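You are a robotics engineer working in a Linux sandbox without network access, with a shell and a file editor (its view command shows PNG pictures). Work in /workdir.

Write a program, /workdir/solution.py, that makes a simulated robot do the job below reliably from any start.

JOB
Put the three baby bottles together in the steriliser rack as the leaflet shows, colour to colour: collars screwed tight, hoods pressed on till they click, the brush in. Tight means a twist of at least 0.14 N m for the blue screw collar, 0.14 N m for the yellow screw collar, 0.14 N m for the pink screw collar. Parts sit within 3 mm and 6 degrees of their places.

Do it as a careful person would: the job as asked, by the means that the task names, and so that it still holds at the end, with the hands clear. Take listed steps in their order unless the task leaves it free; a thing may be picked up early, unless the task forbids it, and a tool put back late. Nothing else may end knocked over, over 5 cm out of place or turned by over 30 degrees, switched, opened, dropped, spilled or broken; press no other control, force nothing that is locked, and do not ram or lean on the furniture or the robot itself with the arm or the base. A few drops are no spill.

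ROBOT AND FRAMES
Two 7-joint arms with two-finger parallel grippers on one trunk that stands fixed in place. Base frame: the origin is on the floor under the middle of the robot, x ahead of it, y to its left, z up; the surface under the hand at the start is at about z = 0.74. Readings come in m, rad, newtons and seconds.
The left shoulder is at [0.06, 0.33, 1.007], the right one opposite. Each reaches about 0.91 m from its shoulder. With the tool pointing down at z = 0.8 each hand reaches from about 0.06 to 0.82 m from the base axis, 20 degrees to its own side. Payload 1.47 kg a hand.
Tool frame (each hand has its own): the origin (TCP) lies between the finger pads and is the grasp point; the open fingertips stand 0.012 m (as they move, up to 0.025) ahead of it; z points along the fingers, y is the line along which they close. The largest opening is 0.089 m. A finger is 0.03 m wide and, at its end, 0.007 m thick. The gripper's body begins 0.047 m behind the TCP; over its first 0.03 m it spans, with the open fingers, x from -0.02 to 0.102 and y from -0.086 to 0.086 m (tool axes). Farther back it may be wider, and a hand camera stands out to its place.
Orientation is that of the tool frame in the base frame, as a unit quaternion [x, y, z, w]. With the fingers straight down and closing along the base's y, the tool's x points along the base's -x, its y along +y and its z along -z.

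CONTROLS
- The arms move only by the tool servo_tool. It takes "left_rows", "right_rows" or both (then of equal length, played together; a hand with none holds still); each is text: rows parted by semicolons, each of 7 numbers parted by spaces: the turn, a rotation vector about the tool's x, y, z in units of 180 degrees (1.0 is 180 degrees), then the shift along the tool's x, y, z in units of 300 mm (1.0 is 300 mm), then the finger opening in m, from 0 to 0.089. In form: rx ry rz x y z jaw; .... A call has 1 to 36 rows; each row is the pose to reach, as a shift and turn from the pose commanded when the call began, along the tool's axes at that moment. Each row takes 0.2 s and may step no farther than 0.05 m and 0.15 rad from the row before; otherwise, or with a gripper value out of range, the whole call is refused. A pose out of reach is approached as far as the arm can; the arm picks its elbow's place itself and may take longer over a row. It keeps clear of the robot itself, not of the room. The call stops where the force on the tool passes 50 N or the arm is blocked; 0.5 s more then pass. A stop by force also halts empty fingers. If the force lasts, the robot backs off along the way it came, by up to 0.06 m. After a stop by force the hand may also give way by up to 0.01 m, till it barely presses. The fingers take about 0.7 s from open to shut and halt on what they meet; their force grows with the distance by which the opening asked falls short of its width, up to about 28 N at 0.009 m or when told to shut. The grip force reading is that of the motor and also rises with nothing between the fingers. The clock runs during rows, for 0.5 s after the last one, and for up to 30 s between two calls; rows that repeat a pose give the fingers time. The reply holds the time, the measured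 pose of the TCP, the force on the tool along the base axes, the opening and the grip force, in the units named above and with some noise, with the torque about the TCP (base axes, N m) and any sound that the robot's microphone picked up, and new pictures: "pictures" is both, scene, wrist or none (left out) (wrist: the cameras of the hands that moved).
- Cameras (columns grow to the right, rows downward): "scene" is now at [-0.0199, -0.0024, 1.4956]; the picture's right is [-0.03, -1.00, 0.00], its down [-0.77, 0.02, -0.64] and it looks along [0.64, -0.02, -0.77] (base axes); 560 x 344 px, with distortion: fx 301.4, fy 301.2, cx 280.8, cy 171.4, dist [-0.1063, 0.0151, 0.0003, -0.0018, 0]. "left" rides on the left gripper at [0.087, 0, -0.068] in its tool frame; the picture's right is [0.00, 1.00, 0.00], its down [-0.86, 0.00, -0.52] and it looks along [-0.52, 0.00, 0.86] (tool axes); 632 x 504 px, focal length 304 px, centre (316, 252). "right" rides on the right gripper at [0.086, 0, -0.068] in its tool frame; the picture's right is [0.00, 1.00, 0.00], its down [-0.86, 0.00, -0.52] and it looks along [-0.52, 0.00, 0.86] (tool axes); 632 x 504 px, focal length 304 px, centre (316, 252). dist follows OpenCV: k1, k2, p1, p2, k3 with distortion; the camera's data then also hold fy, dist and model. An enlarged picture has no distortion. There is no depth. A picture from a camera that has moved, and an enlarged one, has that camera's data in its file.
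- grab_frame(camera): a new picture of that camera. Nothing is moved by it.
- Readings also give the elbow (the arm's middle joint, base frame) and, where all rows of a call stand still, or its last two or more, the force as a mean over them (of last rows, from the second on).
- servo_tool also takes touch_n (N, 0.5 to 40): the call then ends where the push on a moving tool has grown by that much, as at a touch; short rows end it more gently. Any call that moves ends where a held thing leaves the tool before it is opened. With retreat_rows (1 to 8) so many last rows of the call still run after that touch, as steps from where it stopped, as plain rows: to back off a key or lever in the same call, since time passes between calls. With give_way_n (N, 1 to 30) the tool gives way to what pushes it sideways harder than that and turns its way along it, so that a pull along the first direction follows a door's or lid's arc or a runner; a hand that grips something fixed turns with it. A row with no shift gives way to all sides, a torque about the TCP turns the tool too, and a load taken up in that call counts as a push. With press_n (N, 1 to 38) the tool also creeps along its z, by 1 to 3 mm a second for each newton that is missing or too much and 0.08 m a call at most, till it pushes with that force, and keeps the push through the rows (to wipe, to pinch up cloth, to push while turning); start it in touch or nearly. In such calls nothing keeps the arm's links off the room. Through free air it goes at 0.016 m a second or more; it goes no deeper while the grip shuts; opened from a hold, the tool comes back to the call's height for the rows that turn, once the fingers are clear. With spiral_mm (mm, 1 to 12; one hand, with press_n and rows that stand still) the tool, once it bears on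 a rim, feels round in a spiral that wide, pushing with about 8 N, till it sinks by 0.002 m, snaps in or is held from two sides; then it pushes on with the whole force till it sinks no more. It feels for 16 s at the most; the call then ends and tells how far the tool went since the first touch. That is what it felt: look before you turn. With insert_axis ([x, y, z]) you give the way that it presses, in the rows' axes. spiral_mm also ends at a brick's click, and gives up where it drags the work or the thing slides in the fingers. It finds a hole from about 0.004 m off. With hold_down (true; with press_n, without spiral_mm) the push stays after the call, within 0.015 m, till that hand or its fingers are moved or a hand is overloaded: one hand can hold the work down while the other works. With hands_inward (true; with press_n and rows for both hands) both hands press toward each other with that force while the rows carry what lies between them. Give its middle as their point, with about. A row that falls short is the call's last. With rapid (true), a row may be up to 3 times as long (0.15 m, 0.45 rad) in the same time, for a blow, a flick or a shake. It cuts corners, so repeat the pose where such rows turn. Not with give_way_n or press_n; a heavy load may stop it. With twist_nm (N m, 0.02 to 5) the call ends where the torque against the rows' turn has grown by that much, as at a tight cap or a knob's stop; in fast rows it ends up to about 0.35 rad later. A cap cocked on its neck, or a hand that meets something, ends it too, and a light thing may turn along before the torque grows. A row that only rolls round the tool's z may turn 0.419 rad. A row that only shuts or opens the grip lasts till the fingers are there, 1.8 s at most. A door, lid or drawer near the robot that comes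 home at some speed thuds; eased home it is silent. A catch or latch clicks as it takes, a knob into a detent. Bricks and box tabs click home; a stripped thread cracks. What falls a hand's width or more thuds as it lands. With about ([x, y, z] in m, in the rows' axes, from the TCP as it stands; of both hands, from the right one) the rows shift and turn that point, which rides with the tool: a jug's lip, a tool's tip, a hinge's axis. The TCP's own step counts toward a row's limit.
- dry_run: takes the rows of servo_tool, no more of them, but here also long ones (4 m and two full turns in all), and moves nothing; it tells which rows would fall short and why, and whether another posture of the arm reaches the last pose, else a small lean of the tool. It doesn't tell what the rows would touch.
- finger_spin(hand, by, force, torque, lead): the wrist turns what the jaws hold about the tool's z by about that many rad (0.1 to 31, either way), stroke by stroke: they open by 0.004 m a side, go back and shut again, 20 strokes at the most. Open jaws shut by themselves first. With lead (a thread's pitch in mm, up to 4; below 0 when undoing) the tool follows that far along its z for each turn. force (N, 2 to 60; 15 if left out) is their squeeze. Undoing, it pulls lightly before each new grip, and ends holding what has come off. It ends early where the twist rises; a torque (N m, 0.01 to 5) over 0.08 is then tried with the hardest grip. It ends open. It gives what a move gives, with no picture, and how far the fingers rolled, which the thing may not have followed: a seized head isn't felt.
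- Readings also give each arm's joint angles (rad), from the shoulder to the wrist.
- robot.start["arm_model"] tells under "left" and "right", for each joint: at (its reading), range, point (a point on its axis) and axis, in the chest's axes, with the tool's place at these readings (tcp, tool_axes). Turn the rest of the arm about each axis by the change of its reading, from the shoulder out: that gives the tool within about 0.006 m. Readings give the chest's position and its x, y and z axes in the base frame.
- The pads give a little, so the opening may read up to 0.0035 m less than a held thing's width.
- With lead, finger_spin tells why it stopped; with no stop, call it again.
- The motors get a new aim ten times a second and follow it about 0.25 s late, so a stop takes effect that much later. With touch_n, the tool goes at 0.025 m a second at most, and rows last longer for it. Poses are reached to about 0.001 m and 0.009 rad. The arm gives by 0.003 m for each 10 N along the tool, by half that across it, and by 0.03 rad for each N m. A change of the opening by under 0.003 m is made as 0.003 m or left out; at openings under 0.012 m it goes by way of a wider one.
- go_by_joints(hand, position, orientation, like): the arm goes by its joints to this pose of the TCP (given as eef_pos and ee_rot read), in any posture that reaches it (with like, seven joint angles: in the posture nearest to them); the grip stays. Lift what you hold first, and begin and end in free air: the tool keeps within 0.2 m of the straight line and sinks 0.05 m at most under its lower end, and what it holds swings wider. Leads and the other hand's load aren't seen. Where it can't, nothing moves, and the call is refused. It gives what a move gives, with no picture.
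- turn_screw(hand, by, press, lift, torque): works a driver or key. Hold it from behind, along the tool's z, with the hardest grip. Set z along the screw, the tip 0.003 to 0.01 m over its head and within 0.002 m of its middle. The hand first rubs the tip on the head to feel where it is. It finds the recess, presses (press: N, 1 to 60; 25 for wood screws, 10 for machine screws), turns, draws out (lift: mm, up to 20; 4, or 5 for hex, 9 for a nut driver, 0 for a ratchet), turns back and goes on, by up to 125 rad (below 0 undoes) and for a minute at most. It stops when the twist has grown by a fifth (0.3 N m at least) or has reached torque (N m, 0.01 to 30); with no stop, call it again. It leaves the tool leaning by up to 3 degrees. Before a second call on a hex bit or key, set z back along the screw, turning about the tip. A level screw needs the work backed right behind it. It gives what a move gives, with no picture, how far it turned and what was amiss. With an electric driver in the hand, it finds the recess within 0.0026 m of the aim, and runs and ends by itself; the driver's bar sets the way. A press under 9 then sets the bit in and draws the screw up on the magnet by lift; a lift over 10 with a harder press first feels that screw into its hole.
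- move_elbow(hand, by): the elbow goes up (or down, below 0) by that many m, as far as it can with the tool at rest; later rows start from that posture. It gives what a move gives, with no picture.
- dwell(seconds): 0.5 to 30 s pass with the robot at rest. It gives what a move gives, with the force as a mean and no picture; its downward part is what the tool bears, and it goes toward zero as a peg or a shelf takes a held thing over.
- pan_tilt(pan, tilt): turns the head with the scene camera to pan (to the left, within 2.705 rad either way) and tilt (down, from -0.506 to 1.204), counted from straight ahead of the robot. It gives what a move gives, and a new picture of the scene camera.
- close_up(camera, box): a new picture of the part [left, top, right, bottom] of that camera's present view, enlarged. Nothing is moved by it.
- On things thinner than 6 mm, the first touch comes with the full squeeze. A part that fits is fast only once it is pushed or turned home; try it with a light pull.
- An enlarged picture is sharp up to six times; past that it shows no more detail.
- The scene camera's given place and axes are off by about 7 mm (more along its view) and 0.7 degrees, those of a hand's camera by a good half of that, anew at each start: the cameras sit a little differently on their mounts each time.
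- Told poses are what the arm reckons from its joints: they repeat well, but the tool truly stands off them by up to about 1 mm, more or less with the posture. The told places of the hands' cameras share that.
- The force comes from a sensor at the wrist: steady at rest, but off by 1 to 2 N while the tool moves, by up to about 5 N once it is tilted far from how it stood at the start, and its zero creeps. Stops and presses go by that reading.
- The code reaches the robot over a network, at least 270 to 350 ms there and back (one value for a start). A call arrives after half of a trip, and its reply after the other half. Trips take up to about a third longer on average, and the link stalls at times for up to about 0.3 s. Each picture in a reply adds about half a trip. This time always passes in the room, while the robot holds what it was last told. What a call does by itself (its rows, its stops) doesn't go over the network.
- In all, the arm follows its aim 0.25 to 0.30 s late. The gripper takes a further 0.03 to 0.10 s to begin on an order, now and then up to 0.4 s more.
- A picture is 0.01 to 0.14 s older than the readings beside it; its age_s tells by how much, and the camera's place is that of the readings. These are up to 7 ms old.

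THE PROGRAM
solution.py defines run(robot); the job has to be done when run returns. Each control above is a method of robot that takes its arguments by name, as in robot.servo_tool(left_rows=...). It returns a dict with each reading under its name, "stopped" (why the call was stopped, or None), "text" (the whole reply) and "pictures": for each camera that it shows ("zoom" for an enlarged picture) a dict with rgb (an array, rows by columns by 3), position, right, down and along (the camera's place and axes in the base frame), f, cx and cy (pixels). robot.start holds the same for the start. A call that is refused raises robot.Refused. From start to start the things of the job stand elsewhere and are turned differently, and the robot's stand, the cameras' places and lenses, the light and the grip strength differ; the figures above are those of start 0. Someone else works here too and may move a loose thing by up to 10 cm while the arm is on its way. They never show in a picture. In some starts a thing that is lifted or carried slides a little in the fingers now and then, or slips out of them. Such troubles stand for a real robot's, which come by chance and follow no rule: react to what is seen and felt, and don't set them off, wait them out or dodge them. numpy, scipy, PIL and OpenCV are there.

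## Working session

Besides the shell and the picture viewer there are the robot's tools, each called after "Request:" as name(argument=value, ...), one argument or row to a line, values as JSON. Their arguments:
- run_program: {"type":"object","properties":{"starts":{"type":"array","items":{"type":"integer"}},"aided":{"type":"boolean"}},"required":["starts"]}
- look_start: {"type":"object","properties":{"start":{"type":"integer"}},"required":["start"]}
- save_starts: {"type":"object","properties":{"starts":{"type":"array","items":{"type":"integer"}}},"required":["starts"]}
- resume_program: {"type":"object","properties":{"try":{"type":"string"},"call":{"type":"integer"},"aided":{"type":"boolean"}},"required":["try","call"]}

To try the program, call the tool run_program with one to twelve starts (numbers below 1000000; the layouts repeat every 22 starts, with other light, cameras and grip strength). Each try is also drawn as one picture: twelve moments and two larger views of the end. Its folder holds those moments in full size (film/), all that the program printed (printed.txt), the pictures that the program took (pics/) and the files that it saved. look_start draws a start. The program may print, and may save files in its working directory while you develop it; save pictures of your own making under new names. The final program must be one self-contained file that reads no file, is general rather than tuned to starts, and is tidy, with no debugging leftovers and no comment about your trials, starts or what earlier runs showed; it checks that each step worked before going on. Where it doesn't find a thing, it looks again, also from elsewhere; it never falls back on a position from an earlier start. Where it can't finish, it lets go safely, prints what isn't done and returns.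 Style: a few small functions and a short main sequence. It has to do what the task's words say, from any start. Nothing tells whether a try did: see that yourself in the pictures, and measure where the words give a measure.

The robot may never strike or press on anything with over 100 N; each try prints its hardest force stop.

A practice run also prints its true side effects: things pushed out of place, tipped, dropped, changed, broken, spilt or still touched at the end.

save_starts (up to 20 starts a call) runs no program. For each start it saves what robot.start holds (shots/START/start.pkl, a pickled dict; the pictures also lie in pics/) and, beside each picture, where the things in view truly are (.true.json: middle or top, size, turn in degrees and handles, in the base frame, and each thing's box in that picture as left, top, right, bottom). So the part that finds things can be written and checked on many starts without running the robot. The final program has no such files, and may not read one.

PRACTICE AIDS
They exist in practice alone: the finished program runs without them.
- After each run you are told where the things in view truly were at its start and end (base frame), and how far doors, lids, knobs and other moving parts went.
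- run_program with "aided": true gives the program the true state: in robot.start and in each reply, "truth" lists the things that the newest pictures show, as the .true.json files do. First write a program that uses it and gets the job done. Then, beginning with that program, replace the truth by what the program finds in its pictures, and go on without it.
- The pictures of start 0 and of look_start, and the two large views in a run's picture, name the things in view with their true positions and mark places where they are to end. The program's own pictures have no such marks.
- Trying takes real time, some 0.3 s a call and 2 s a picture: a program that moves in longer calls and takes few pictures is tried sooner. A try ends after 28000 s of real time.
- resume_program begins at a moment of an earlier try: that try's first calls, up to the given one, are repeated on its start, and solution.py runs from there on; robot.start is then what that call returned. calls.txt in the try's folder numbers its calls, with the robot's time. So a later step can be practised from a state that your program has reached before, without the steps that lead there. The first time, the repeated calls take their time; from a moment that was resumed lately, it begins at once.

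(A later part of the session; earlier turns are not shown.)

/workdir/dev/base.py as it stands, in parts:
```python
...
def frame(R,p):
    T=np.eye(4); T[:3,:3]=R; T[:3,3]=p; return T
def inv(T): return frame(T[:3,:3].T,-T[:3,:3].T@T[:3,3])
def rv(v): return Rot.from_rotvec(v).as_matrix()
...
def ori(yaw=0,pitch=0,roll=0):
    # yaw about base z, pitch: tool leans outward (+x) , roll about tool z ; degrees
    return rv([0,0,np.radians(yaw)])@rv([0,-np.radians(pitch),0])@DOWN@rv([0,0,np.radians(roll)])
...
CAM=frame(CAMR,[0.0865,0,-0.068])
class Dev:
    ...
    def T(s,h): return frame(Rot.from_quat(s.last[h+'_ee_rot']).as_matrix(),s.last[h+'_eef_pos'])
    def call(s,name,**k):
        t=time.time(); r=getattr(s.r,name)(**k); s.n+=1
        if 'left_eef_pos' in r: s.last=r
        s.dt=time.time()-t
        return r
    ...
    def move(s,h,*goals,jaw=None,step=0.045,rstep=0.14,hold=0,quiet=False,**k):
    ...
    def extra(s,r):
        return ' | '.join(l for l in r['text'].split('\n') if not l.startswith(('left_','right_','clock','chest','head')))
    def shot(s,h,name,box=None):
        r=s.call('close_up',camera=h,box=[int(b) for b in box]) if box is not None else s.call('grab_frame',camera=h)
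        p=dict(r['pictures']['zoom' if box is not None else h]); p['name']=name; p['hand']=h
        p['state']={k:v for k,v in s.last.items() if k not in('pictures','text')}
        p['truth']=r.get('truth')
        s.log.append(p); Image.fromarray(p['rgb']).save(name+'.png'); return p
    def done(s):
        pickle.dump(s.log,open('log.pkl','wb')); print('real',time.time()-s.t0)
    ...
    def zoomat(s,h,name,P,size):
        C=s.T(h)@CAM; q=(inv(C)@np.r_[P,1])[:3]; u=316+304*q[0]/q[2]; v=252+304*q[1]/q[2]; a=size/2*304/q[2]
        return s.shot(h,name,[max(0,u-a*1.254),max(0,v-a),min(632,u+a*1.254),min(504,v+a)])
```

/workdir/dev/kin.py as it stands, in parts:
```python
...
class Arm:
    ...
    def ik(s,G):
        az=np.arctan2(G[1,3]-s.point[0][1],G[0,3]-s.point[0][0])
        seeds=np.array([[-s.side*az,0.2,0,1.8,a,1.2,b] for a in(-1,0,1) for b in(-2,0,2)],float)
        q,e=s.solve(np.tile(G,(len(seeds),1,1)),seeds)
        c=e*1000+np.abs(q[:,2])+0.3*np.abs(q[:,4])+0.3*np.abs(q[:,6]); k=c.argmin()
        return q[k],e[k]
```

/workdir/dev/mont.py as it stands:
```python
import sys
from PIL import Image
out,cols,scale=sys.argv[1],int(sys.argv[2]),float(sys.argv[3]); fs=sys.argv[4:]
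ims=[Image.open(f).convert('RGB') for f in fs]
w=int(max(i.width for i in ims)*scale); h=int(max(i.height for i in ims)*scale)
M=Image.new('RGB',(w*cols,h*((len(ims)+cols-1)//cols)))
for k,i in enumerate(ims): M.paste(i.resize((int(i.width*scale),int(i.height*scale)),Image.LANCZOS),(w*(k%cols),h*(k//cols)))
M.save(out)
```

```bash
cd /workdir/dev; cat >> kin.py <<'EOF'
def goj(d,h,G,**k):
    q,e=d.arms[h].ik(G)
    t=d.last['clock']
    try:
        r=d.call('go_by_joints',hand=h,position=G[:3,3].tolist(),orientation=Rot.from_matrix(G[:3,:3]).as_quat().tolist(),like=q.tolist())
    except d.r.Refused as x:
        print('refused',x,q,e); return None
    E=inv(G)@d.T(h)
    print(f"#{d.n} goj {h} t={r['clock']} dt={r['clock']-t:.1f} real={d.dt:.1f} err={np.round(E[:3,3]*1000,1)} {np.round(np.degrees(Rot.from_matrix(E[:3,:3]).as_rotvec()),2)} dq={np.array(r[h+'_joint angles'])-q} e={e:.4f} {r['stopped']} {d.extra(r)}")
    return r
def campose(target,R,dist):
    C=frame(R,[0,0,0])@CAM
    return frame(R,np.array(target)-C[:3,2]*dist-C[:3,3])
def up(T,dz): return frame(T[:3,:3],T[:3,3]+[0,0,dz])
def mk(robot):
    d=Dev(robot); st=robot.start if 'arm_model' in robot.start else pickle.load(open('/workdir/shots/0/start.pkl','rb'))
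    d.arms={h:Arm(st,h) for h in('left','right')}
    for h in d.jaw: d.jaw[h]=0.089 if d.last[h+'_finger_force']<5 else 0.0
    return d
EOF
cat > e2.py <<'EOF'
def run(robot):
    d=mk(robot)
    S=np.array([0.40,0.0,1.02])
    goj(d,'left',frame(ori(180),[0.40,0.40,1.05]))
    goj(d,'right',frame(ori(90),S))
    V=campose(S+[0,0,0.06],ori(-90,59),0.3); goj(d,'left',V)
    for j in(0.089,0.055,0.04,0.02,0.0):
        d.move('right',d.T('right'),jaw=j); d.shot('left',f'g{int(j*1000)}'); d.shot('right',f'f{int(j*1000)}')
    d.move('right',frame(ori(180),S),jaw=0.089); d.shot('left','gside')
    d.shot('scene','sc')
    V=campose(S+[0,0,-0.02],ori(-90,59),0.22); d.move('left',V)
    for name,p,z,o in [('collar',[0.469,-0.133],0.774,.075),('hood',[0.609,-0.294],0.776,.075),('vent',[0.451,0.074],0.822,.05),('brush',[0.723,0.023],0.85,.05)]:
        G=frame(ori(180 if name!='brush' else 200),[*p,z])
        if name in('vent','brush'): d.move('left',frame(V[:3,:3],V[:3,3]+[-0.05,0.15,0.03]))
        d.move('right',up(G,0.2),jaw=o); d.move('right',up(G,0.03),quiet=True); d.move('right',G,touch_n=4)
        d.move('right',d.T('right'),jaw=0.0); d.shot('right',name+'_in')
        d.move('right',up(G,0.22),frame(ori(110),S))
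        if name in('vent','brush'): d.move('left',V)
        c=S+[0,0,-0.01 if name in('collar','hood') else -0.035]
        d.zoomat('left',name+'_side',c,0.09 if name in('collar','hood') else 0.13)
        d.move('right',frame(rv([0.7,0,0])@ori(110),S)); d.zoomat('left',name+'_under',c+[0,0.01,0.005],0.1 if name in('collar','hood') else 0.13)
        if name in('vent','brush'): d.move('left',frame(V[:3,:3],V[:3,3]+[-0.05,0.15,0.03]))
        d.move('right',up(G,0.22),up(G,0.01),quiet=True); d.move('right',G,touch_n=3); d.move('right',d.T('right'),jaw=o); d.move('right',up(G,0.2),quiet=True)
        d.done()
EOF
cat base.py kin.py e2.py > ../solution.py
```

```text
(no output)
```

Request:
run_program(
  starts=[7],
  aided=true,
)

```text
start 7: the program ran to its end; ended at 136 s after 80 calls; force stops 0; side effects: none; picture: runs/005_start7/film.png
truly, at the start (base frame, m): blue baby bottle middle [0.727, -0.112, 0.808], turned -14.0 degrees; vent tube middle [0.706, 0.464, 0.766], turned 96.0 degrees; rubber teat middle [0.491, 0.338, 0.773], turned -165.0 degrees; yellow baby bottle middle [0.693, 0.088, 0.808], turned 15.0 degrees; vent tube middle [0.642, 0.311, 0.766], turned 127.0 degrees; rubber teat middle [0.569, 0.275, 0.773], turned 83.0 degrees; pink baby bottle middle [0.697, -0.246, 0.808], turned 79.0 degrees; vent tube middle [0.451, 0.074, 0.777], turned -28.0 degrees; rubber teat middle [0.681, 0.381, 0.773], turned 15.0 degrees; teat brush middle [0.723, 0.023, 0.808], turned 90.0 degrees; blue screw collar middle [0.469, -0.133, 0.766], turned 142.0 degrees; blue bottle hood middle [0.759, 0.384, 0.773], turned 32.0 degrees; yellow screw collar middle [0.516, -0.263, 0.766], turned 84.0 degrees; yellow bottle hood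 middle [0.609, -0.294, 0.773], turned 117.0 degrees; pink screw collar middle [0.608, -0.092, 0.766], turned 90.0 degrees; pink bottle hood middle [0.442, 0.19, 0.769], turned -2.0 degrees
truly, at the end (base frame, m): blue baby bottle middle [0.727, -0.112, 0.808], turned -14.0 degrees; vent tube middle [0.706, 0.466, 0.766], turned 96.0 degrees; rubber teat middle [0.491, 0.338, 0.773], turned -165.0 degrees; yellow baby bottle middle [0.693, 0.088, 0.808], turned 15.0 degrees; vent tube middle [0.641, 0.313, 0.766], turned 127.0 degrees; rubber teat middle [0.569, 0.275, 0.773], turned 83.0 degrees; pink baby bottle middle [0.697, -0.246, 0.808], turned 79.0 degrees; vent tube middle [0.451, 0.074, 0.777], turned -28.0 degrees; rubber teat middle [0.681, 0.381, 0.773], turned 15.0 degrees; teat brush middle [0.723, 0.023, 0.808], turned 90.0 degrees; blue screw collar middle [0.469, -0.133, 0.766], turned 141.0 degrees; blue bottle hood middle [0.759, 0.384, 0.773], turned 32.0 degrees; yellow screw collar middle [0.516, -0.263, 0.766], turned 84.0 degrees; yellow bottle hood middle [0.609, -0.294, 0.773], turned 116.0 degrees; pink screw collar middle [0.608, -0.092, 0.766], turned 90.0 degrees; pink bottle hood middle [0.442, 0.19, 0.769], turned -2.0 degrees
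7  -58.5   13. ] [ 0.27 -0.19  8.41] F=[-0.1, 0.2, 0.0] M=[-0.04, -0.03, 0.0] w=0.0504 g=0.1 stop=None right hand out of reach, approached as far as the arm can: row 5 (row 5: the arm is stretched; short by 0.04 m and 0.052 rad) | right joints allow a turn about the tool's z of: [2.793, -3.316]
#68 right t=116.5 real=2.2 p=[0.6408, 0.0356, 0.9797] err=[ -72.9  -40.  -129.7] [ 0.36 -0.05  5.86] F=[0.0, 0.0, -0.1] M=[-0.02, 0.0, 0.01] w=0.0504 g=0.1 stop=None right hand out of reach, approached as far as the arm can: row 2 (row 2: the arm is stretched; short by 0.039 m and 0.017 rad) | right joints allow a turn about the tool's z of: [2.793, -3.316]
#69 right t=117.9 real=2.2 p=[0.6409, 0.0356, 0.9798] err=[ 0.1  0.  -0.1] [0. 0. 0.] F=[0.2, 0.1, -0.1] M=[-0.01, 0.03, 0.01] w=0.0 g=21.7 stop=None right joints allow a turn about the tool's z of: [2.793, -3.316]
#71 right t=119.7 real=1.9 p=[0.6419, 0.0354, 0.9804] err=[  49.5 -239.4   39.6] [  0.41  -0.29 -84.59] F=[0.0, 0.0, -0.1] M=[-0.01, 0.0, 0.01] w=0.0 g=21.5 stop=None right hand out of reach, approached as far as the arm can: row 1 (row 1: the arm is stretched; short by 0.04 m and 0.035 rad) | right joints allow a turn about the tool's z of: [2.793, -3.316]
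#72 left t=121.3 real=2.9 p=[0.3986, 0.1173, 1.0384] err=[ 0.1 -1.4 -0.1] [ 0.43 -0.08 -0.06] F=[-0.3, 0.1, 0.4] M=[0.04, -0.08, 0.04] w=0.0889 g=0.0 stop=None left joints allow a turn about the tool's z of: [4.189, -1.92]
#74 right t=125.2 real=5.9 p=[0.3989, 0.0011, 1.0191] err=[-0.6  0.9  1.4] [0.06 0.41 0.18] F=[0.5, -0.2, -1.0] M=[0.1, 0.05, 0.03] w=0.0 g=22.2 stop=None right joints allow a turn about the tool's z of: [1.745, -5.76]
#76 left t=127.6 real=3.1 p=[0.3499, 0.2673, 1.0688] err=[-0.3 -0.1 -0.3] [-0.03  0.32  0.11] F=[-0.3, 0.2, 0.6] M=[0.04, -0.07, 0.04] w=0.0889 g=0.0 stop=None left joints allow a turn about the tool's z of: [5.585, -2.094]
#78 right t=132.9 real=4.6 p=[0.6341, 0.0151, 1.0186] err=[ -86.2  -23.  -168.6] [10.92 -4.65 23.37] F=[0.1, -0.7, 0.0] M=[0.08, 0.02, -0.02] w=0.0 g=21.7 stop=None right hand out of reach, approached as far as the arm can: row 2 (row 2: the arm is stretched; short by 0.038 m and 0.087 rad) | right joints allow a turn about the tool's z of: [2.443, -3.665]
#79 right t=134.3 real=2.2 p=[0.6341, 0.0151, 1.0185] err=[0.  0.  0.1] [-0.11  0.    0.01] F=[0.1, -0.7, 0.0] M=[0.08, 0.01, -0.02] w=0.05 g=0.1 stop=None right joints allow a turn about the tool's z of: [2.443, -3.665]
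real 306.5542895793915
```

```bash
cd /workdir/runs/005_start7; sed 's/[a-z]* joints allow a turn about the tool.s z of.*//' printed.txt | cut -c1-230 | head -48; python3 ../../dev/mont.py /workdir/v.png 3 0.85 g89.png g40.png g0.png gside.png sc.png f0.png;  python3 ../../dev/mont.py /workdir/v2.png 3 0.85 collar_side.png hood_side.png vent_side.png collar_under.png hood_under.png vent_under.png collar_in.png hood_in.png vent_in.png
```

```text
#1 goj left t=3.6 dt=3.6 real=6.1 err=[ 0.  -0.3 -0.1] [-0.11  0.11 -0.23] dq=[ 0.0317  0.0001 -0.028   0.0013 -0.01   -0.003   0.0128] e=0.0000 None 
#2 goj right t=10.0 dt=6.4 real=10.4 err=[-0.5  0.2  0.6] [ 0.08  0.08 -0.32] dq=[ 0.1053  0.0009 -0.1008  0.0008 -0.005  -0.0013 -0.0014] e=0.0000 None 
#3 goj left t=12.6 dt=2.6 real=4.0 err=[ 0.1 -0.2 -0. ] [-0.1   0.03  0.15] dq=[ 0.0082 -0.0014 -0.006   0.0017 -0.0017 -0.0028 -0.0019] e=0.0000 None 
#4 right t=13.7 real=0.9 p=[0.3998, 0.0005, 1.0206] err=[0. 0. 0.] [0. 0. 0.] F=[0.1, 0.1, 0.0] M=[-0.03, 0.0, -0.01] w=0.0889 g=0.1 stop=None 
#7 right t=16.6 real=2.6 p=[0.3998, 0.0005, 1.0206] err=[0. 0. 0.] [0. 0. 0.] F=[0.1, 0.0, 0.0] M=[-0.01, 0.01, 0.0] w=0.0547 g=0.1 stop=None 
#10 right t=19.2 real=2.0 p=[0.3998, 0.0005, 1.0206] err=[0. 0. 0.] [0. 0. 0.] F=[0.0, 0.0, -0.1] M=[-0.02, 0.0, 0.0] w=0.04 g=0.1 stop=None 
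#13 right t=21.8 real=2.0 p=[0.3998, 0.0005, 1.0206] err=[0. 0. 0.] [0. 0. 0.] F=[-0.1, -0.1, -0.2] M=[0.0, -0.01, -0.01] w=0.0202 g=0.1 stop=None 
#16 right t=24.5 real=2.4 p=[0.3998, 0.0005, 1.0206] err=[0. 0. 0.] [0. 0. 0.] F=[0.0, 0.0, -0.1] M=[-0.01, 0.0, -0.01] w=0.0 g=22.5 stop=None 
#19 right t=29.1 real=4.5 p=[0.4002, -0.0004, 1.0196] err=[0.2 0.4 0.4] [ 0.11  0.11 -0.34] F=[0.0, -0.1, 0.0] M=[0.0, 0.01, 0.01] w=0.0889 g=0.1 stop=None 
#22 left t=31.9 real=2.2 p=[0.4003, 0.1168, 1.0382] err=[-0.   0.3  0.4] [ 0.21 -0.08 -0.12] F=[-0.3, 0.0, 0.4] M=[0.04, -0.07, 0.04] w=0.0889 g=0.0 stop=None 
#23 right t=33.5 real=2.4 p=[0.4692, -0.1328, 0.9734] err=[ 0.2 -0.2  0.6] [ 0.34 -0.23 -0.23] F=[0.5, 0.1, 0.1] M=[0.0, 0.06, -0.01] w=0.0749 g=0.0 stop=None 
#25 right t=37.3 real=3.3 p=[0.4679, -0.1332, 0.7736] err=[-1.1  0.2  0.4] [-0.23  0.11 -0.23] F=[0.1, 0.3, -0.1] M=[-0.04, 0.0, 0.0] w=0.0749 g=0.0 stop=None 
#26 right t=39.2 real=8.0 p=[0.4682, -0.1327, 0.7745] err=[ 0.3 -0.5 -0.9] [0.23 0.   0.23] F=[-0.2, 1.6, 2.5] M=[0.02, 0.04, -0.01] w=0.0529 g=28.0 stop=None 
#28 right t=43.6 real=14.6 p=[0.4003, 0.0006, 1.019] err=[-0.5 -0.5  1. ] [-0.06  0.32 -0.11] F=[0.0, -0.1, 0.0] M=[0.01, -0.01, 0.0] w=0.0529 g=27.8 stop=None 
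#30 right t=46.3 real=4.0 p=[0.3995, -0.0001, 1.0193] err=[0.3 0.7 0.5] [ 0.22 -0.    0.15] F=[1.1, -0.6, -0.8] M=[0.09, 0.11, 0.07] w=0.0529 g=27.4 stop=None 
#33 right t=52.1 real=3.7 p=[0.4683, -0.1329, 0.7745] err=[-0.7 -0.1 -0.5] [ 0.  0. -0.] F=[0.1, 0.2, 1.2] M=[-0.04, 0.0, 0.02] w=0.0529 g=27.2 stop=None 
#34 right t=53.3 real=5.1 p=[0.4679, -0.1329, 0.7735] err=[-0.4  0.   1. ] [0.11 0.   0.  ] F=[0.0, 0.0, 0.1] M=[0.0, 0.0, 0.01] w=0.0749 g=0.1 stop=None 
real 118.56169199943542
#36 right t=57.1 real=2.7 p=[0.6101, -0.2937, 0.9766] err=[ 1.1 -0.3 -0.6] [ 0.11 -0.34 -0.11] F=[-0.2, -0.2, 0.2] M=[0.02, -0.02, 0.0] w=0.0749 g=0.0 stop=None 
#38 right t=60.9 real=3.2 p=[0.6088, -0.294, 0.7767] err=[-0.2  0.  -0.7] [ 0.    0.11 -0.11] F=[0.0, 0.1, 0.2] M=[-0.01, -0.01, 0.01] w=0.0749 g=0.1 stop=None 
#39 right t=62.9 real=5.8 p=[0.6087, -0.2938, 0.7769] err=[-0.1 -0.2 -0.2] [0. 0. 0.] F=[0.2, 0.0, 0.2] M=[0.01, 0.03, 0.01] w=0.0461 g=26.1 stop=None 
#41 right t=67.4 real=13.2 p=[0.4016, 0.0024, 1.0179] err=[-1.7 -2.3  2.1] [-0.06  0.32  0.05] F=[0.0, 0.1, -0.2] M=[-0.03, 0.0, -0.01] w=0.0461 g=26.5 stop=None 
#43 right t=70.1 real=7.2 p=[0.4004, -0.0004, 1.0205] err=[ 0.1 -0.4 -0.6] [ 0.1  -0.28 -0.05] F=[1.3, -0.5, -0.9] M=[0.11, 0.12, 0.09] w=0.0461 g=25.9 stop=None 
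#46 right t=76.1 real=5.2 p=[0.6088, -0.294, 0.7766] err=[-0.2  0.  -0.6] [-0.   -0.23  0.23] F=[-0.4, -0.4, 1.7] M=[0.04, 0.0, 0.01] w=0.0461 g=25.8 stop=None 
#47 right t=77.6 real=8.0 p=[0.609, -0.2939, 0.7754] err=[ 0.2 -0.1  1.2] [0. 0. 0.] F=[0.0, -0.1, 0.1] M=[0.0, 0.0, 0.0] w=0.0752 g=0.1 stop=None 
real 190.89332365989685
#49 left t=81.1 real=2.1 p=[0.3497, 0.267, 1.0681] err=[ 0.2 -0.3  0.3] [-0.15 -0.08 -0.1 ] F=[-0.3, -0.1, 0.5] M=[0.06, -0.06, 0.03] w=0.0889 g=0.0 stop=None 
#50 right t=83.7 real=4.1 p=[0.45, 0.0732, 1.0211] err=[-1.   0.8  0.9] [-0.23  0.34 -0.23] F=[0.4, -0.4, 0.4] M=[0.06, 0.03, -0.01] w=0.05 g=0.1 stop=None 
#52 right t=87.6 real=2.7 p=[0.4514, 0.0742, 0.8223] err=[ 0.4 -0.2 -0.3] [ 0.11 -0.11 -0.34] F=[0.1, 0.0, 0.0] M=[-0.01, 0.0, 0.01] w=0.05 g=0.1 stop=None 
#53 right t=89.6 real=4.5 p=[0.4513, 0.0741, 0.8227] err=[-0.1  0.1 -0.4] [0. 0. 0.] F=[-0.1, 0.0, 0.2] M=[-0.02, -0.01, 0.01] w=0.0389 g=27.9 stop=None 
#55 right t=94.0 real=10.5 p=[0.3995, 0.0003, 1.0197] err=[-0.5  0.4  0.3] [0.13 0.19 0.05] F=[0.2, -0.3, -0.1] M=[0.04, 0.04, 0.01] w=0.0389 g=27.7 stop=None 
#56 left t=95.6 real=4.6 p=[0.4009, 0.1175, 1.0388] err=[-0.2  0.9 -0.5] [ 0.14 -0.15 -0.08] F=[0.0, 0.1, 0.2] M=[0.01, -0.06, 0.0] w=0.0889 g=0.0 stop=None 
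#58 right t=98.4 real=6.7 p=[0.3994, 0.0006, 1.0199] err=[-0.6  0.4  0.5] [-0.26 -0.24  0.17] F=[1.3, -0.4, -0.6] M=[0.09, 0.13, 0.11] w=0.0389 g=27.3 stop=None 
#60 left t=100.7 real=5.4 p=[0.3503, 0.267, 1.068] err=[0.3 0.3 0.3] [-0.37 -0.22 -0.16] F=[0.1, 0.0, 0.0] M=[0.0, -0.03, -0.02] w=0.0889 g=0.1 stop=None 
#62 right t=106.2 real=4.9 p=[0.4507, 0.0746, 0.8227] err=[-0.3 -0.6 -0.7] [-0.11  0.23 -0.  ] F=[-0.1, 0.0, 0.3] M=[0.0, -0.04, 0.0] w=0.0389 g=27.0 stop=stopped in row 1 (right hand): the force on the tool changed by as much as 
#63 right t=107.5 real=2.9 p=[0.4506, 0.0746, 0.8227] err=[-0.1  0.  -0. ] [0. 0. 0.] F=[-0.1, 0.0, 0.1] M=[0.0, -0.03, 0.0] w=0.0504 g=0.1 stop=None 
real 262.29894256591797
#65 left t=110.4 real=1.6 p=[0.3503, 0.2671, 1.0683] err=[0.1 0.3 0.1] [-0.15 -0.08 -0.1 ] F=[-0.1, 0.2, 0.3] M=[0.0, -0.06, 0.01] w=0.0889 g=0.1 stop=None 
#66 right t=112.6 real=3.7 p=[0.6065, 0.0429, 1.037] err=[-102.7  -58.5   13. ] [ 0.27 -0.19  8.41] F=[-0.1, 0.2, 0.0] M=[-0.04, -0.03, 0.0] w=0.0504 g=0.1 stop=None right hand out of reach, approached as far as the arm can: row 5
#68 right t=116.5 real=2.2 p=[0.6408, 0.0356, 0.9797] err=[ -72.9  -40.  -129.7] [ 0.36 -0.05  5.86] F=[0.0, 0.0, -0.1] M=[-0.02, 0.0, 0.01] w=0.0504 g=0.1 stop=None right hand out of reach, approached as far as the arm can: row 2
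#69 right t=117.9 real=2.2 p=[0.6409, 0.0356, 0.9798] err=[ 0.1  0.  -0.1] [0. 0. 0.] F=[0.2, 0.1, -0.1] M=[-0.01, 0.03, 0.01] w=0.0 g=21.7 stop=None 
#71 right t=119.7 real=1.9 p=[0.6419, 0.0354, 0.9804] err=[  49.5 -239.4   39.6] [  0.41  -0.29 -84.59] F=[0.0, 0.0, -0.1] M=[-0.01, 0.0, 0.01] w=0.0 g=21.5 stop=None right hand out of reach, approached as far as the arm can: row 
#72 left t=121.3 real=2.9 p=[0.3986, 0.1173, 1.0384] err=[ 0.1 -1.4 -0.1] [ 0.43 -0.08 -0.06] F=[-0.3, 0.1, 0.4] M=[0.04, -0.08, 0.04] w=0.0889 g=0.0 stop=None 
#74 right t=125.2 real=5.9 p=[0.3989, 0.0011, 1.0191] err=[-0.6  0.9  1.4] [0.06 0.41 0.18] F=[0.5, -0.2, -1.0] M=[0.1, 0.05, 0.03] w=0.0 g=22.2 stop=None 
#76 left t=127.6 real=3.1 p=[0.3499, 0.2673, 1.0688] err=[-0.3 -0.1 -0.3] [-0.03  0.32  0.11] F=[-0.3, 0.2, 0.6] M=[0.04, -0.07, 0.04] w=0.0889 g=0.0 stop=None 
#78 right t=132.9 real=4.6 p=[0.6341, 0.0151, 1.0186] err=[ -86.2  -23.  -168.6] [10.92 -4.65 23.37] F=[0.1, -0.7, 0.0] M=[0.08, 0.02, -0.02] w=0.0 g=21.7 stop=None right hand out of reach, approached as far as the arm can: row 2 
#79 right t=134.3 real=2.2 p=[0.6341, 0.0151, 1.0185] err=[0.  0.  0.1] [-0.11  0.    0.01] F=[0.1, -0.7, 0.0] M=[0.08, 0.01, -0.02] w=0.05 g=0.1 stop=None 
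real 306.5542895793915
```

View /workdir/v.png

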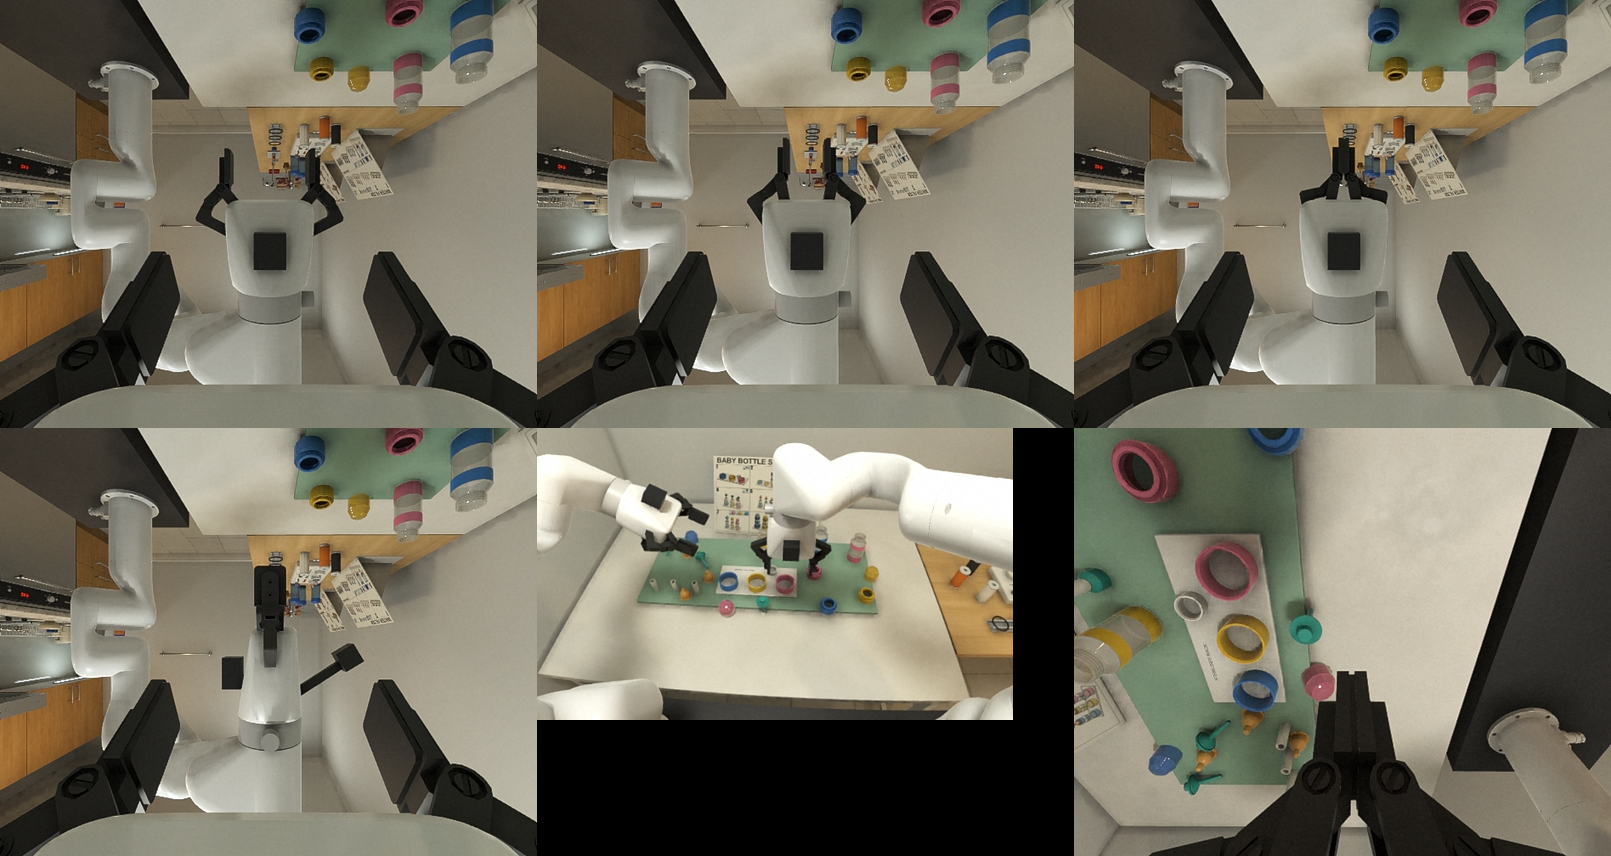

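View /workdir/v2.png

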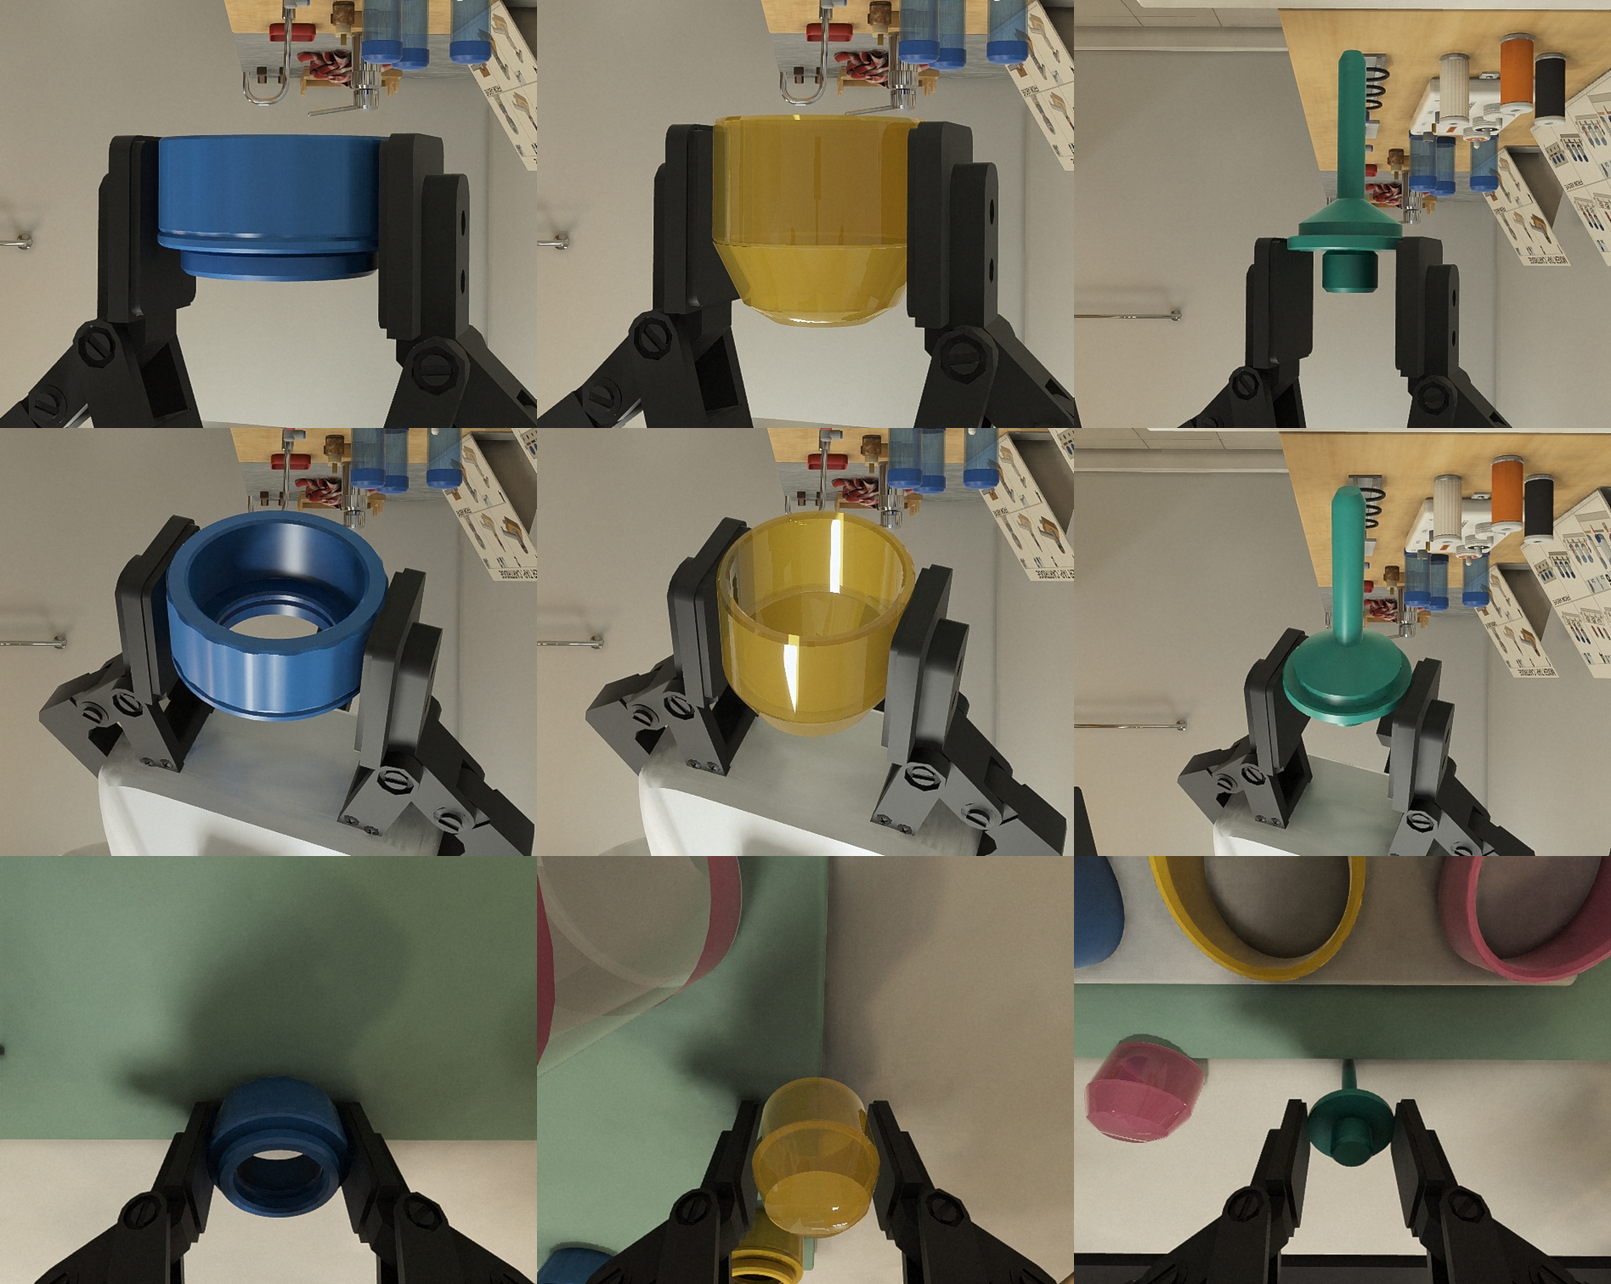

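```bash
cd /workdir; cat dev/base.py > /tmp/a.py; cat >> /tmp/a.py <<'EOF'
import cv2
for s in (0,1,7,12):
    d=pickle.load(open(f'shots/{s}/start.pkl','rb'))
    for h in('left','right'):
        p=d['pictures'][h]; T=frame(Rot.from_quat(d[h+'_ee_rot']).as_matrix(),d[h+'_eef_pos'])
        C=inv(T)@frame(np.array([p['right'],p['down'],p['along']]).T,p['position']); print(s,h,C[:3,3],C[:3,2],C[:3,0],d[h+'_grip_width'])
ims=[]
for s,h in((3,'left'),(7,'left'),(12,'right'),(20,'right')):
    d=pickle.load(open(f'shots/{s}/start.pkl','rb')); im=d['pictures'][h]['rgb'][274:504,0:260]
    im=(255*(im/255.)**0.55).astype(np.uint8)
    ims.append(cv2.resize(im,None,fx=3,fy=3,interpolation=cv2.INTER_CUBIC))
Image.fromarray(np.vstack([np.hstack(ims[:2]),np.hstack(ims[2:])])).save('v.png')
EOF
python3 /tmp/a.py
```

```text
0 left [ 0.0868  0.0004 -0.068 ] [-0.5183  0.0002  0.8552] [0.0015 1.     0.0005] 0.0887
0 right [ 0.0861  0.0009 -0.0672] [-0.5177  0.0006  0.8555] [0.0016 1.     0.0003] 0.0887
1 left [ 0.0873  0.0005 -0.0679] [-0.5175  0.0003  0.8557] [0.0009 1.     0.0002] 0.0887
1 right [ 0.0864  0.0012 -0.0674] [-0.5177 -0.0005  0.8555] [0.0001 1.     0.0007] 0.0887
7 left [ 0.0868  0.0007 -0.0684] [-0.5158 -0.0009  0.8567] [-0.001   1.      0.0004] 0.0889
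7 right [ 0.086   0.0013 -0.0674] [-0.5166  0.0002  0.8562] [-0.0001  1.     -0.0003] 0.0889
12 left [ 0.087   0.0011 -0.0683] [-0.5169  0.0011  0.8561] [ 0.0003  1.     -0.0012] 0.089
12 right [ 0.0858  0.0016 -0.0671] [-0.517   0.0009  0.856 ] [-0.0011  1.     -0.0017] 0.089
```

View /workdir/v.png

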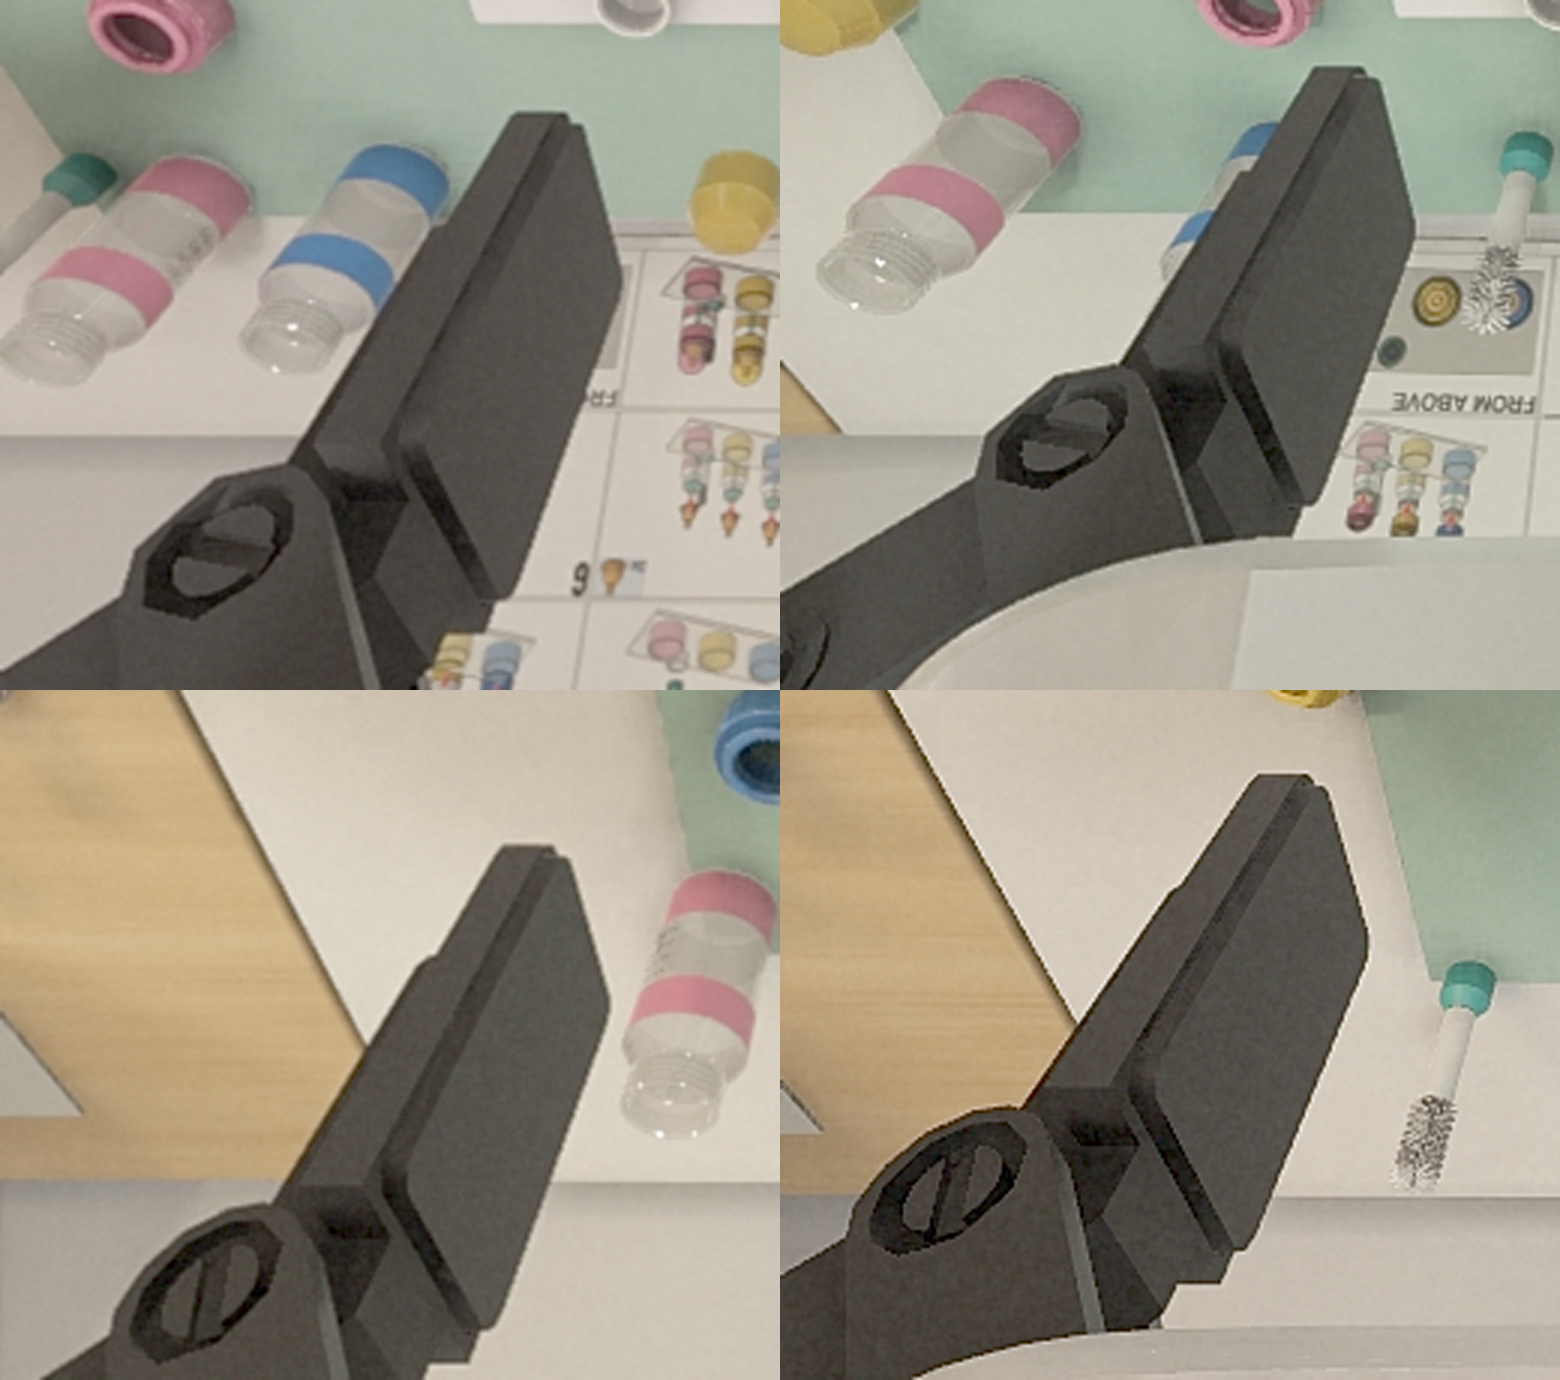

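```bash
cd /workdir; cat dev/base.py > /tmp/a.py; cat >> /tmp/a.py <<'EOF'
import cv2
for run in('004_start0','005_start7'):
  L=pickle.load(open(f'runs/{run}/log.pkl','rb'))
  for p in L:
    h=p['hand']; d=p['state']
    if h=='scene' or p['name'][:2] in('rz','g5','g4','g2','g0','f5','f4','f2','f0'): continue
    T=frame(Rot.from_quat(d[h+'_ee_rot']).as_matrix(),d[h+'_eef_pos'])
    C=inv(T)@frame(np.array([p['right'],p['down'],p['along']]).T,p['position']); print(p['name'],h,C[:3,3],C[:3,2],C[:3,0],T[:3,:3]@(C[:3,3]-[.0865,0,-.068])*1000)
L=pickle.load(open(f'runs/005_start7/log.pkl','rb'))
P={p['name']:p for p in L}
ims=[]
for n in('g89','g0','gside'):
    im=P[n]['rgb'][150:450,200:440]
    im=cv2.resize((255*(im/255.)**0.7).astype(np.uint8),None,fx=2.4,fy=2.4,interpolation=cv2.INTER_CUBIC)
    d=P[n]['state'];h='right';T=frame(Rot.from_quat(d[h+'_ee_rot']).as_matrix(),d[h+'_eef_pos'])
    p=P[n];C=frame(np.array([p['right'],p['down'],p['along']]).T,p['position'])
    ax=1 if n!='gside' else 0
    def pr(a,z):
        X=np.array([0,0,z,1.]);X[ax]=a;q=(inv(C)@T@X)[:3];return tuple(int(v) for v in((np.array([316+304*q[0]/q[2],252+304*q[1]/q[2]])-[200,150])*2.4))
    for z in np.arange(-.2,.03,.02): cv2.line(im,pr(-.1,z),pr(.1,z),(255,0,0) if abs(z)<1e-6 else (0,160,255),1)
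    for a in np.arange(-.1,.11,.02): cv2.line(im,pr(a,-.2),pr(a,.02),(255,0,0) if abs(a)<1e-6 else (0,160,255),1)
    ims.append(im[::-1,::-1])
Image.fromarray(np.hstack(ims)).save('v.png')
EOF
python3 /tmp/a.py
```

```text
r0 right [ 0.0869  0.0012 -0.0672] [-0.5179  0.0041  0.8554] [ 0.0016  1.     -0.0038] [-0.4     1.228  -0.7995]
r1 right [ 0.0858  0.001  -0.0672] [-0.5193  0.001   0.8546] [ 0.0019  1.     -0.    ] [ 0.3659  0.9737 -0.9734]
r2 right [ 0.0854 -0.0002 -0.0673] [-0.5156  0.0017  0.8569] [-0.0001  0.9999 -0.0021] [ 0.8436  0.7659 -0.702 ]
r3 right [ 0.0855  0.0005 -0.0672] [-0.5181 -0.0007  0.8554] [0.0025 1.     0.0023] [-0.0558  1.0825 -0.7859]
r4 right [ 0.0882  0.0008 -0.0678] [-0.518   0.0029  0.8554] [ 0.0019  0.9999 -0.0023] [-0.4661  1.8332 -0.2   ]
r5 right [ 0.0879  0.0001 -0.0671] [-0.5174  0.0027  0.8557] [ 0.0018  1.     -0.0021] [ 0.13    1.4    -0.8999]
r6 right [ 0.0859  0.0016 -0.0679] [-0.5175 -0.0009  0.8558] [-0.0019  1.     -0.0001] [0.5602 1.6119 0.1777]
g89 left [ 0.0864 -0.0003 -0.0684] [-0.5173 -0.0002  0.8558] [0.0005 1.     0.0006] [-0.3145  0.3399  0.2624]
f89 right [ 0.0851 -0.0003 -0.0672] [-0.5168 -0.0005  0.8561] [-0.0005  1.      0.0004] [ 0.3408  1.4033 -0.822 ]
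gside left [ 0.0865 -0.0003 -0.0684] [-0.5173 -0.0003  0.8558] [0.0005 1.     0.0006] [-0.3145  0.3399  0.1624]
collar_in right [ 0.0868 -0.0013 -0.0672] [-0.5174 -0.0002  0.8558] [0.0003 1.     0.0005] [ 0.3362  1.3    -0.7729]
collar_side left [ 0.0865 -0.0007 -0.0685] [-0.5181 -0.0002  0.8553] [0.0003 1.     0.0004] [-0.6932  0.4394  0.2632]
collar_under left [ 0.0863 -0.0006 -0.0683] [-0.518  -0.0004  0.8554] [0.0002 1.     0.0006] [-0.5932  0.1394  0.2632]
hood_in right [ 0.0868 -0.0014 -0.0671] [-0.5171 -0.0008  0.856 ] [-0.0013  1.      0.0002] [ 0.3363  1.4271 -0.8729]
hood_side left [ 0.0864 -0.0007 -0.0683] [-0.5181 -0.0001  0.8553] [0.0003 1.     0.0003] [-0.6932  0.2394  0.2632]
hood_under left [ 0.0864 -0.0006 -0.0683] [-0.518  -0.0003  0.8554] [0.0002 1.     0.0005] [-0.5932  0.2394  0.2632]
vent_in right [ 0.0873 -0.0012 -0.0673] [-0.5173 -0.0002  0.8558] [-0.0016  1.     -0.0007] [ 0.7653  1.2164 -0.7272]
vent_side left [ 0.0862 -0.0015 -0.0682] [-0.5169  0.0031  0.8561] [ 0.0008  1.     -0.003 ] [-1.5465 -0.0367  0.3881]
vent_under left [ 0.0865 -0.0004 -0.0686] [-0.518  -0.0004  0.8554] [0.0007 1.     0.0008] [-0.3689  0.5154  0.2615]
brush_in right [ 0.0874 -0.0012 -0.067 ] [-0.5177 -0.0009  0.8556] [-0.0008  1.      0.0004] [ 0.6343  1.3622 -0.9908]
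brush_side left [ 0.0865 -0.0004 -0.0684] [-0.5177  0.0028  0.8556] [-0.0001  1.     -0.0034] [-0.4246  0.3161  0.1626]
brush_under left [ 0.0864 -0.0003 -0.0683] [-0.5176 -0.0011  0.8557] [-0.0014  1.      0.0004] [-0.2701  0.215   0.2617]
```

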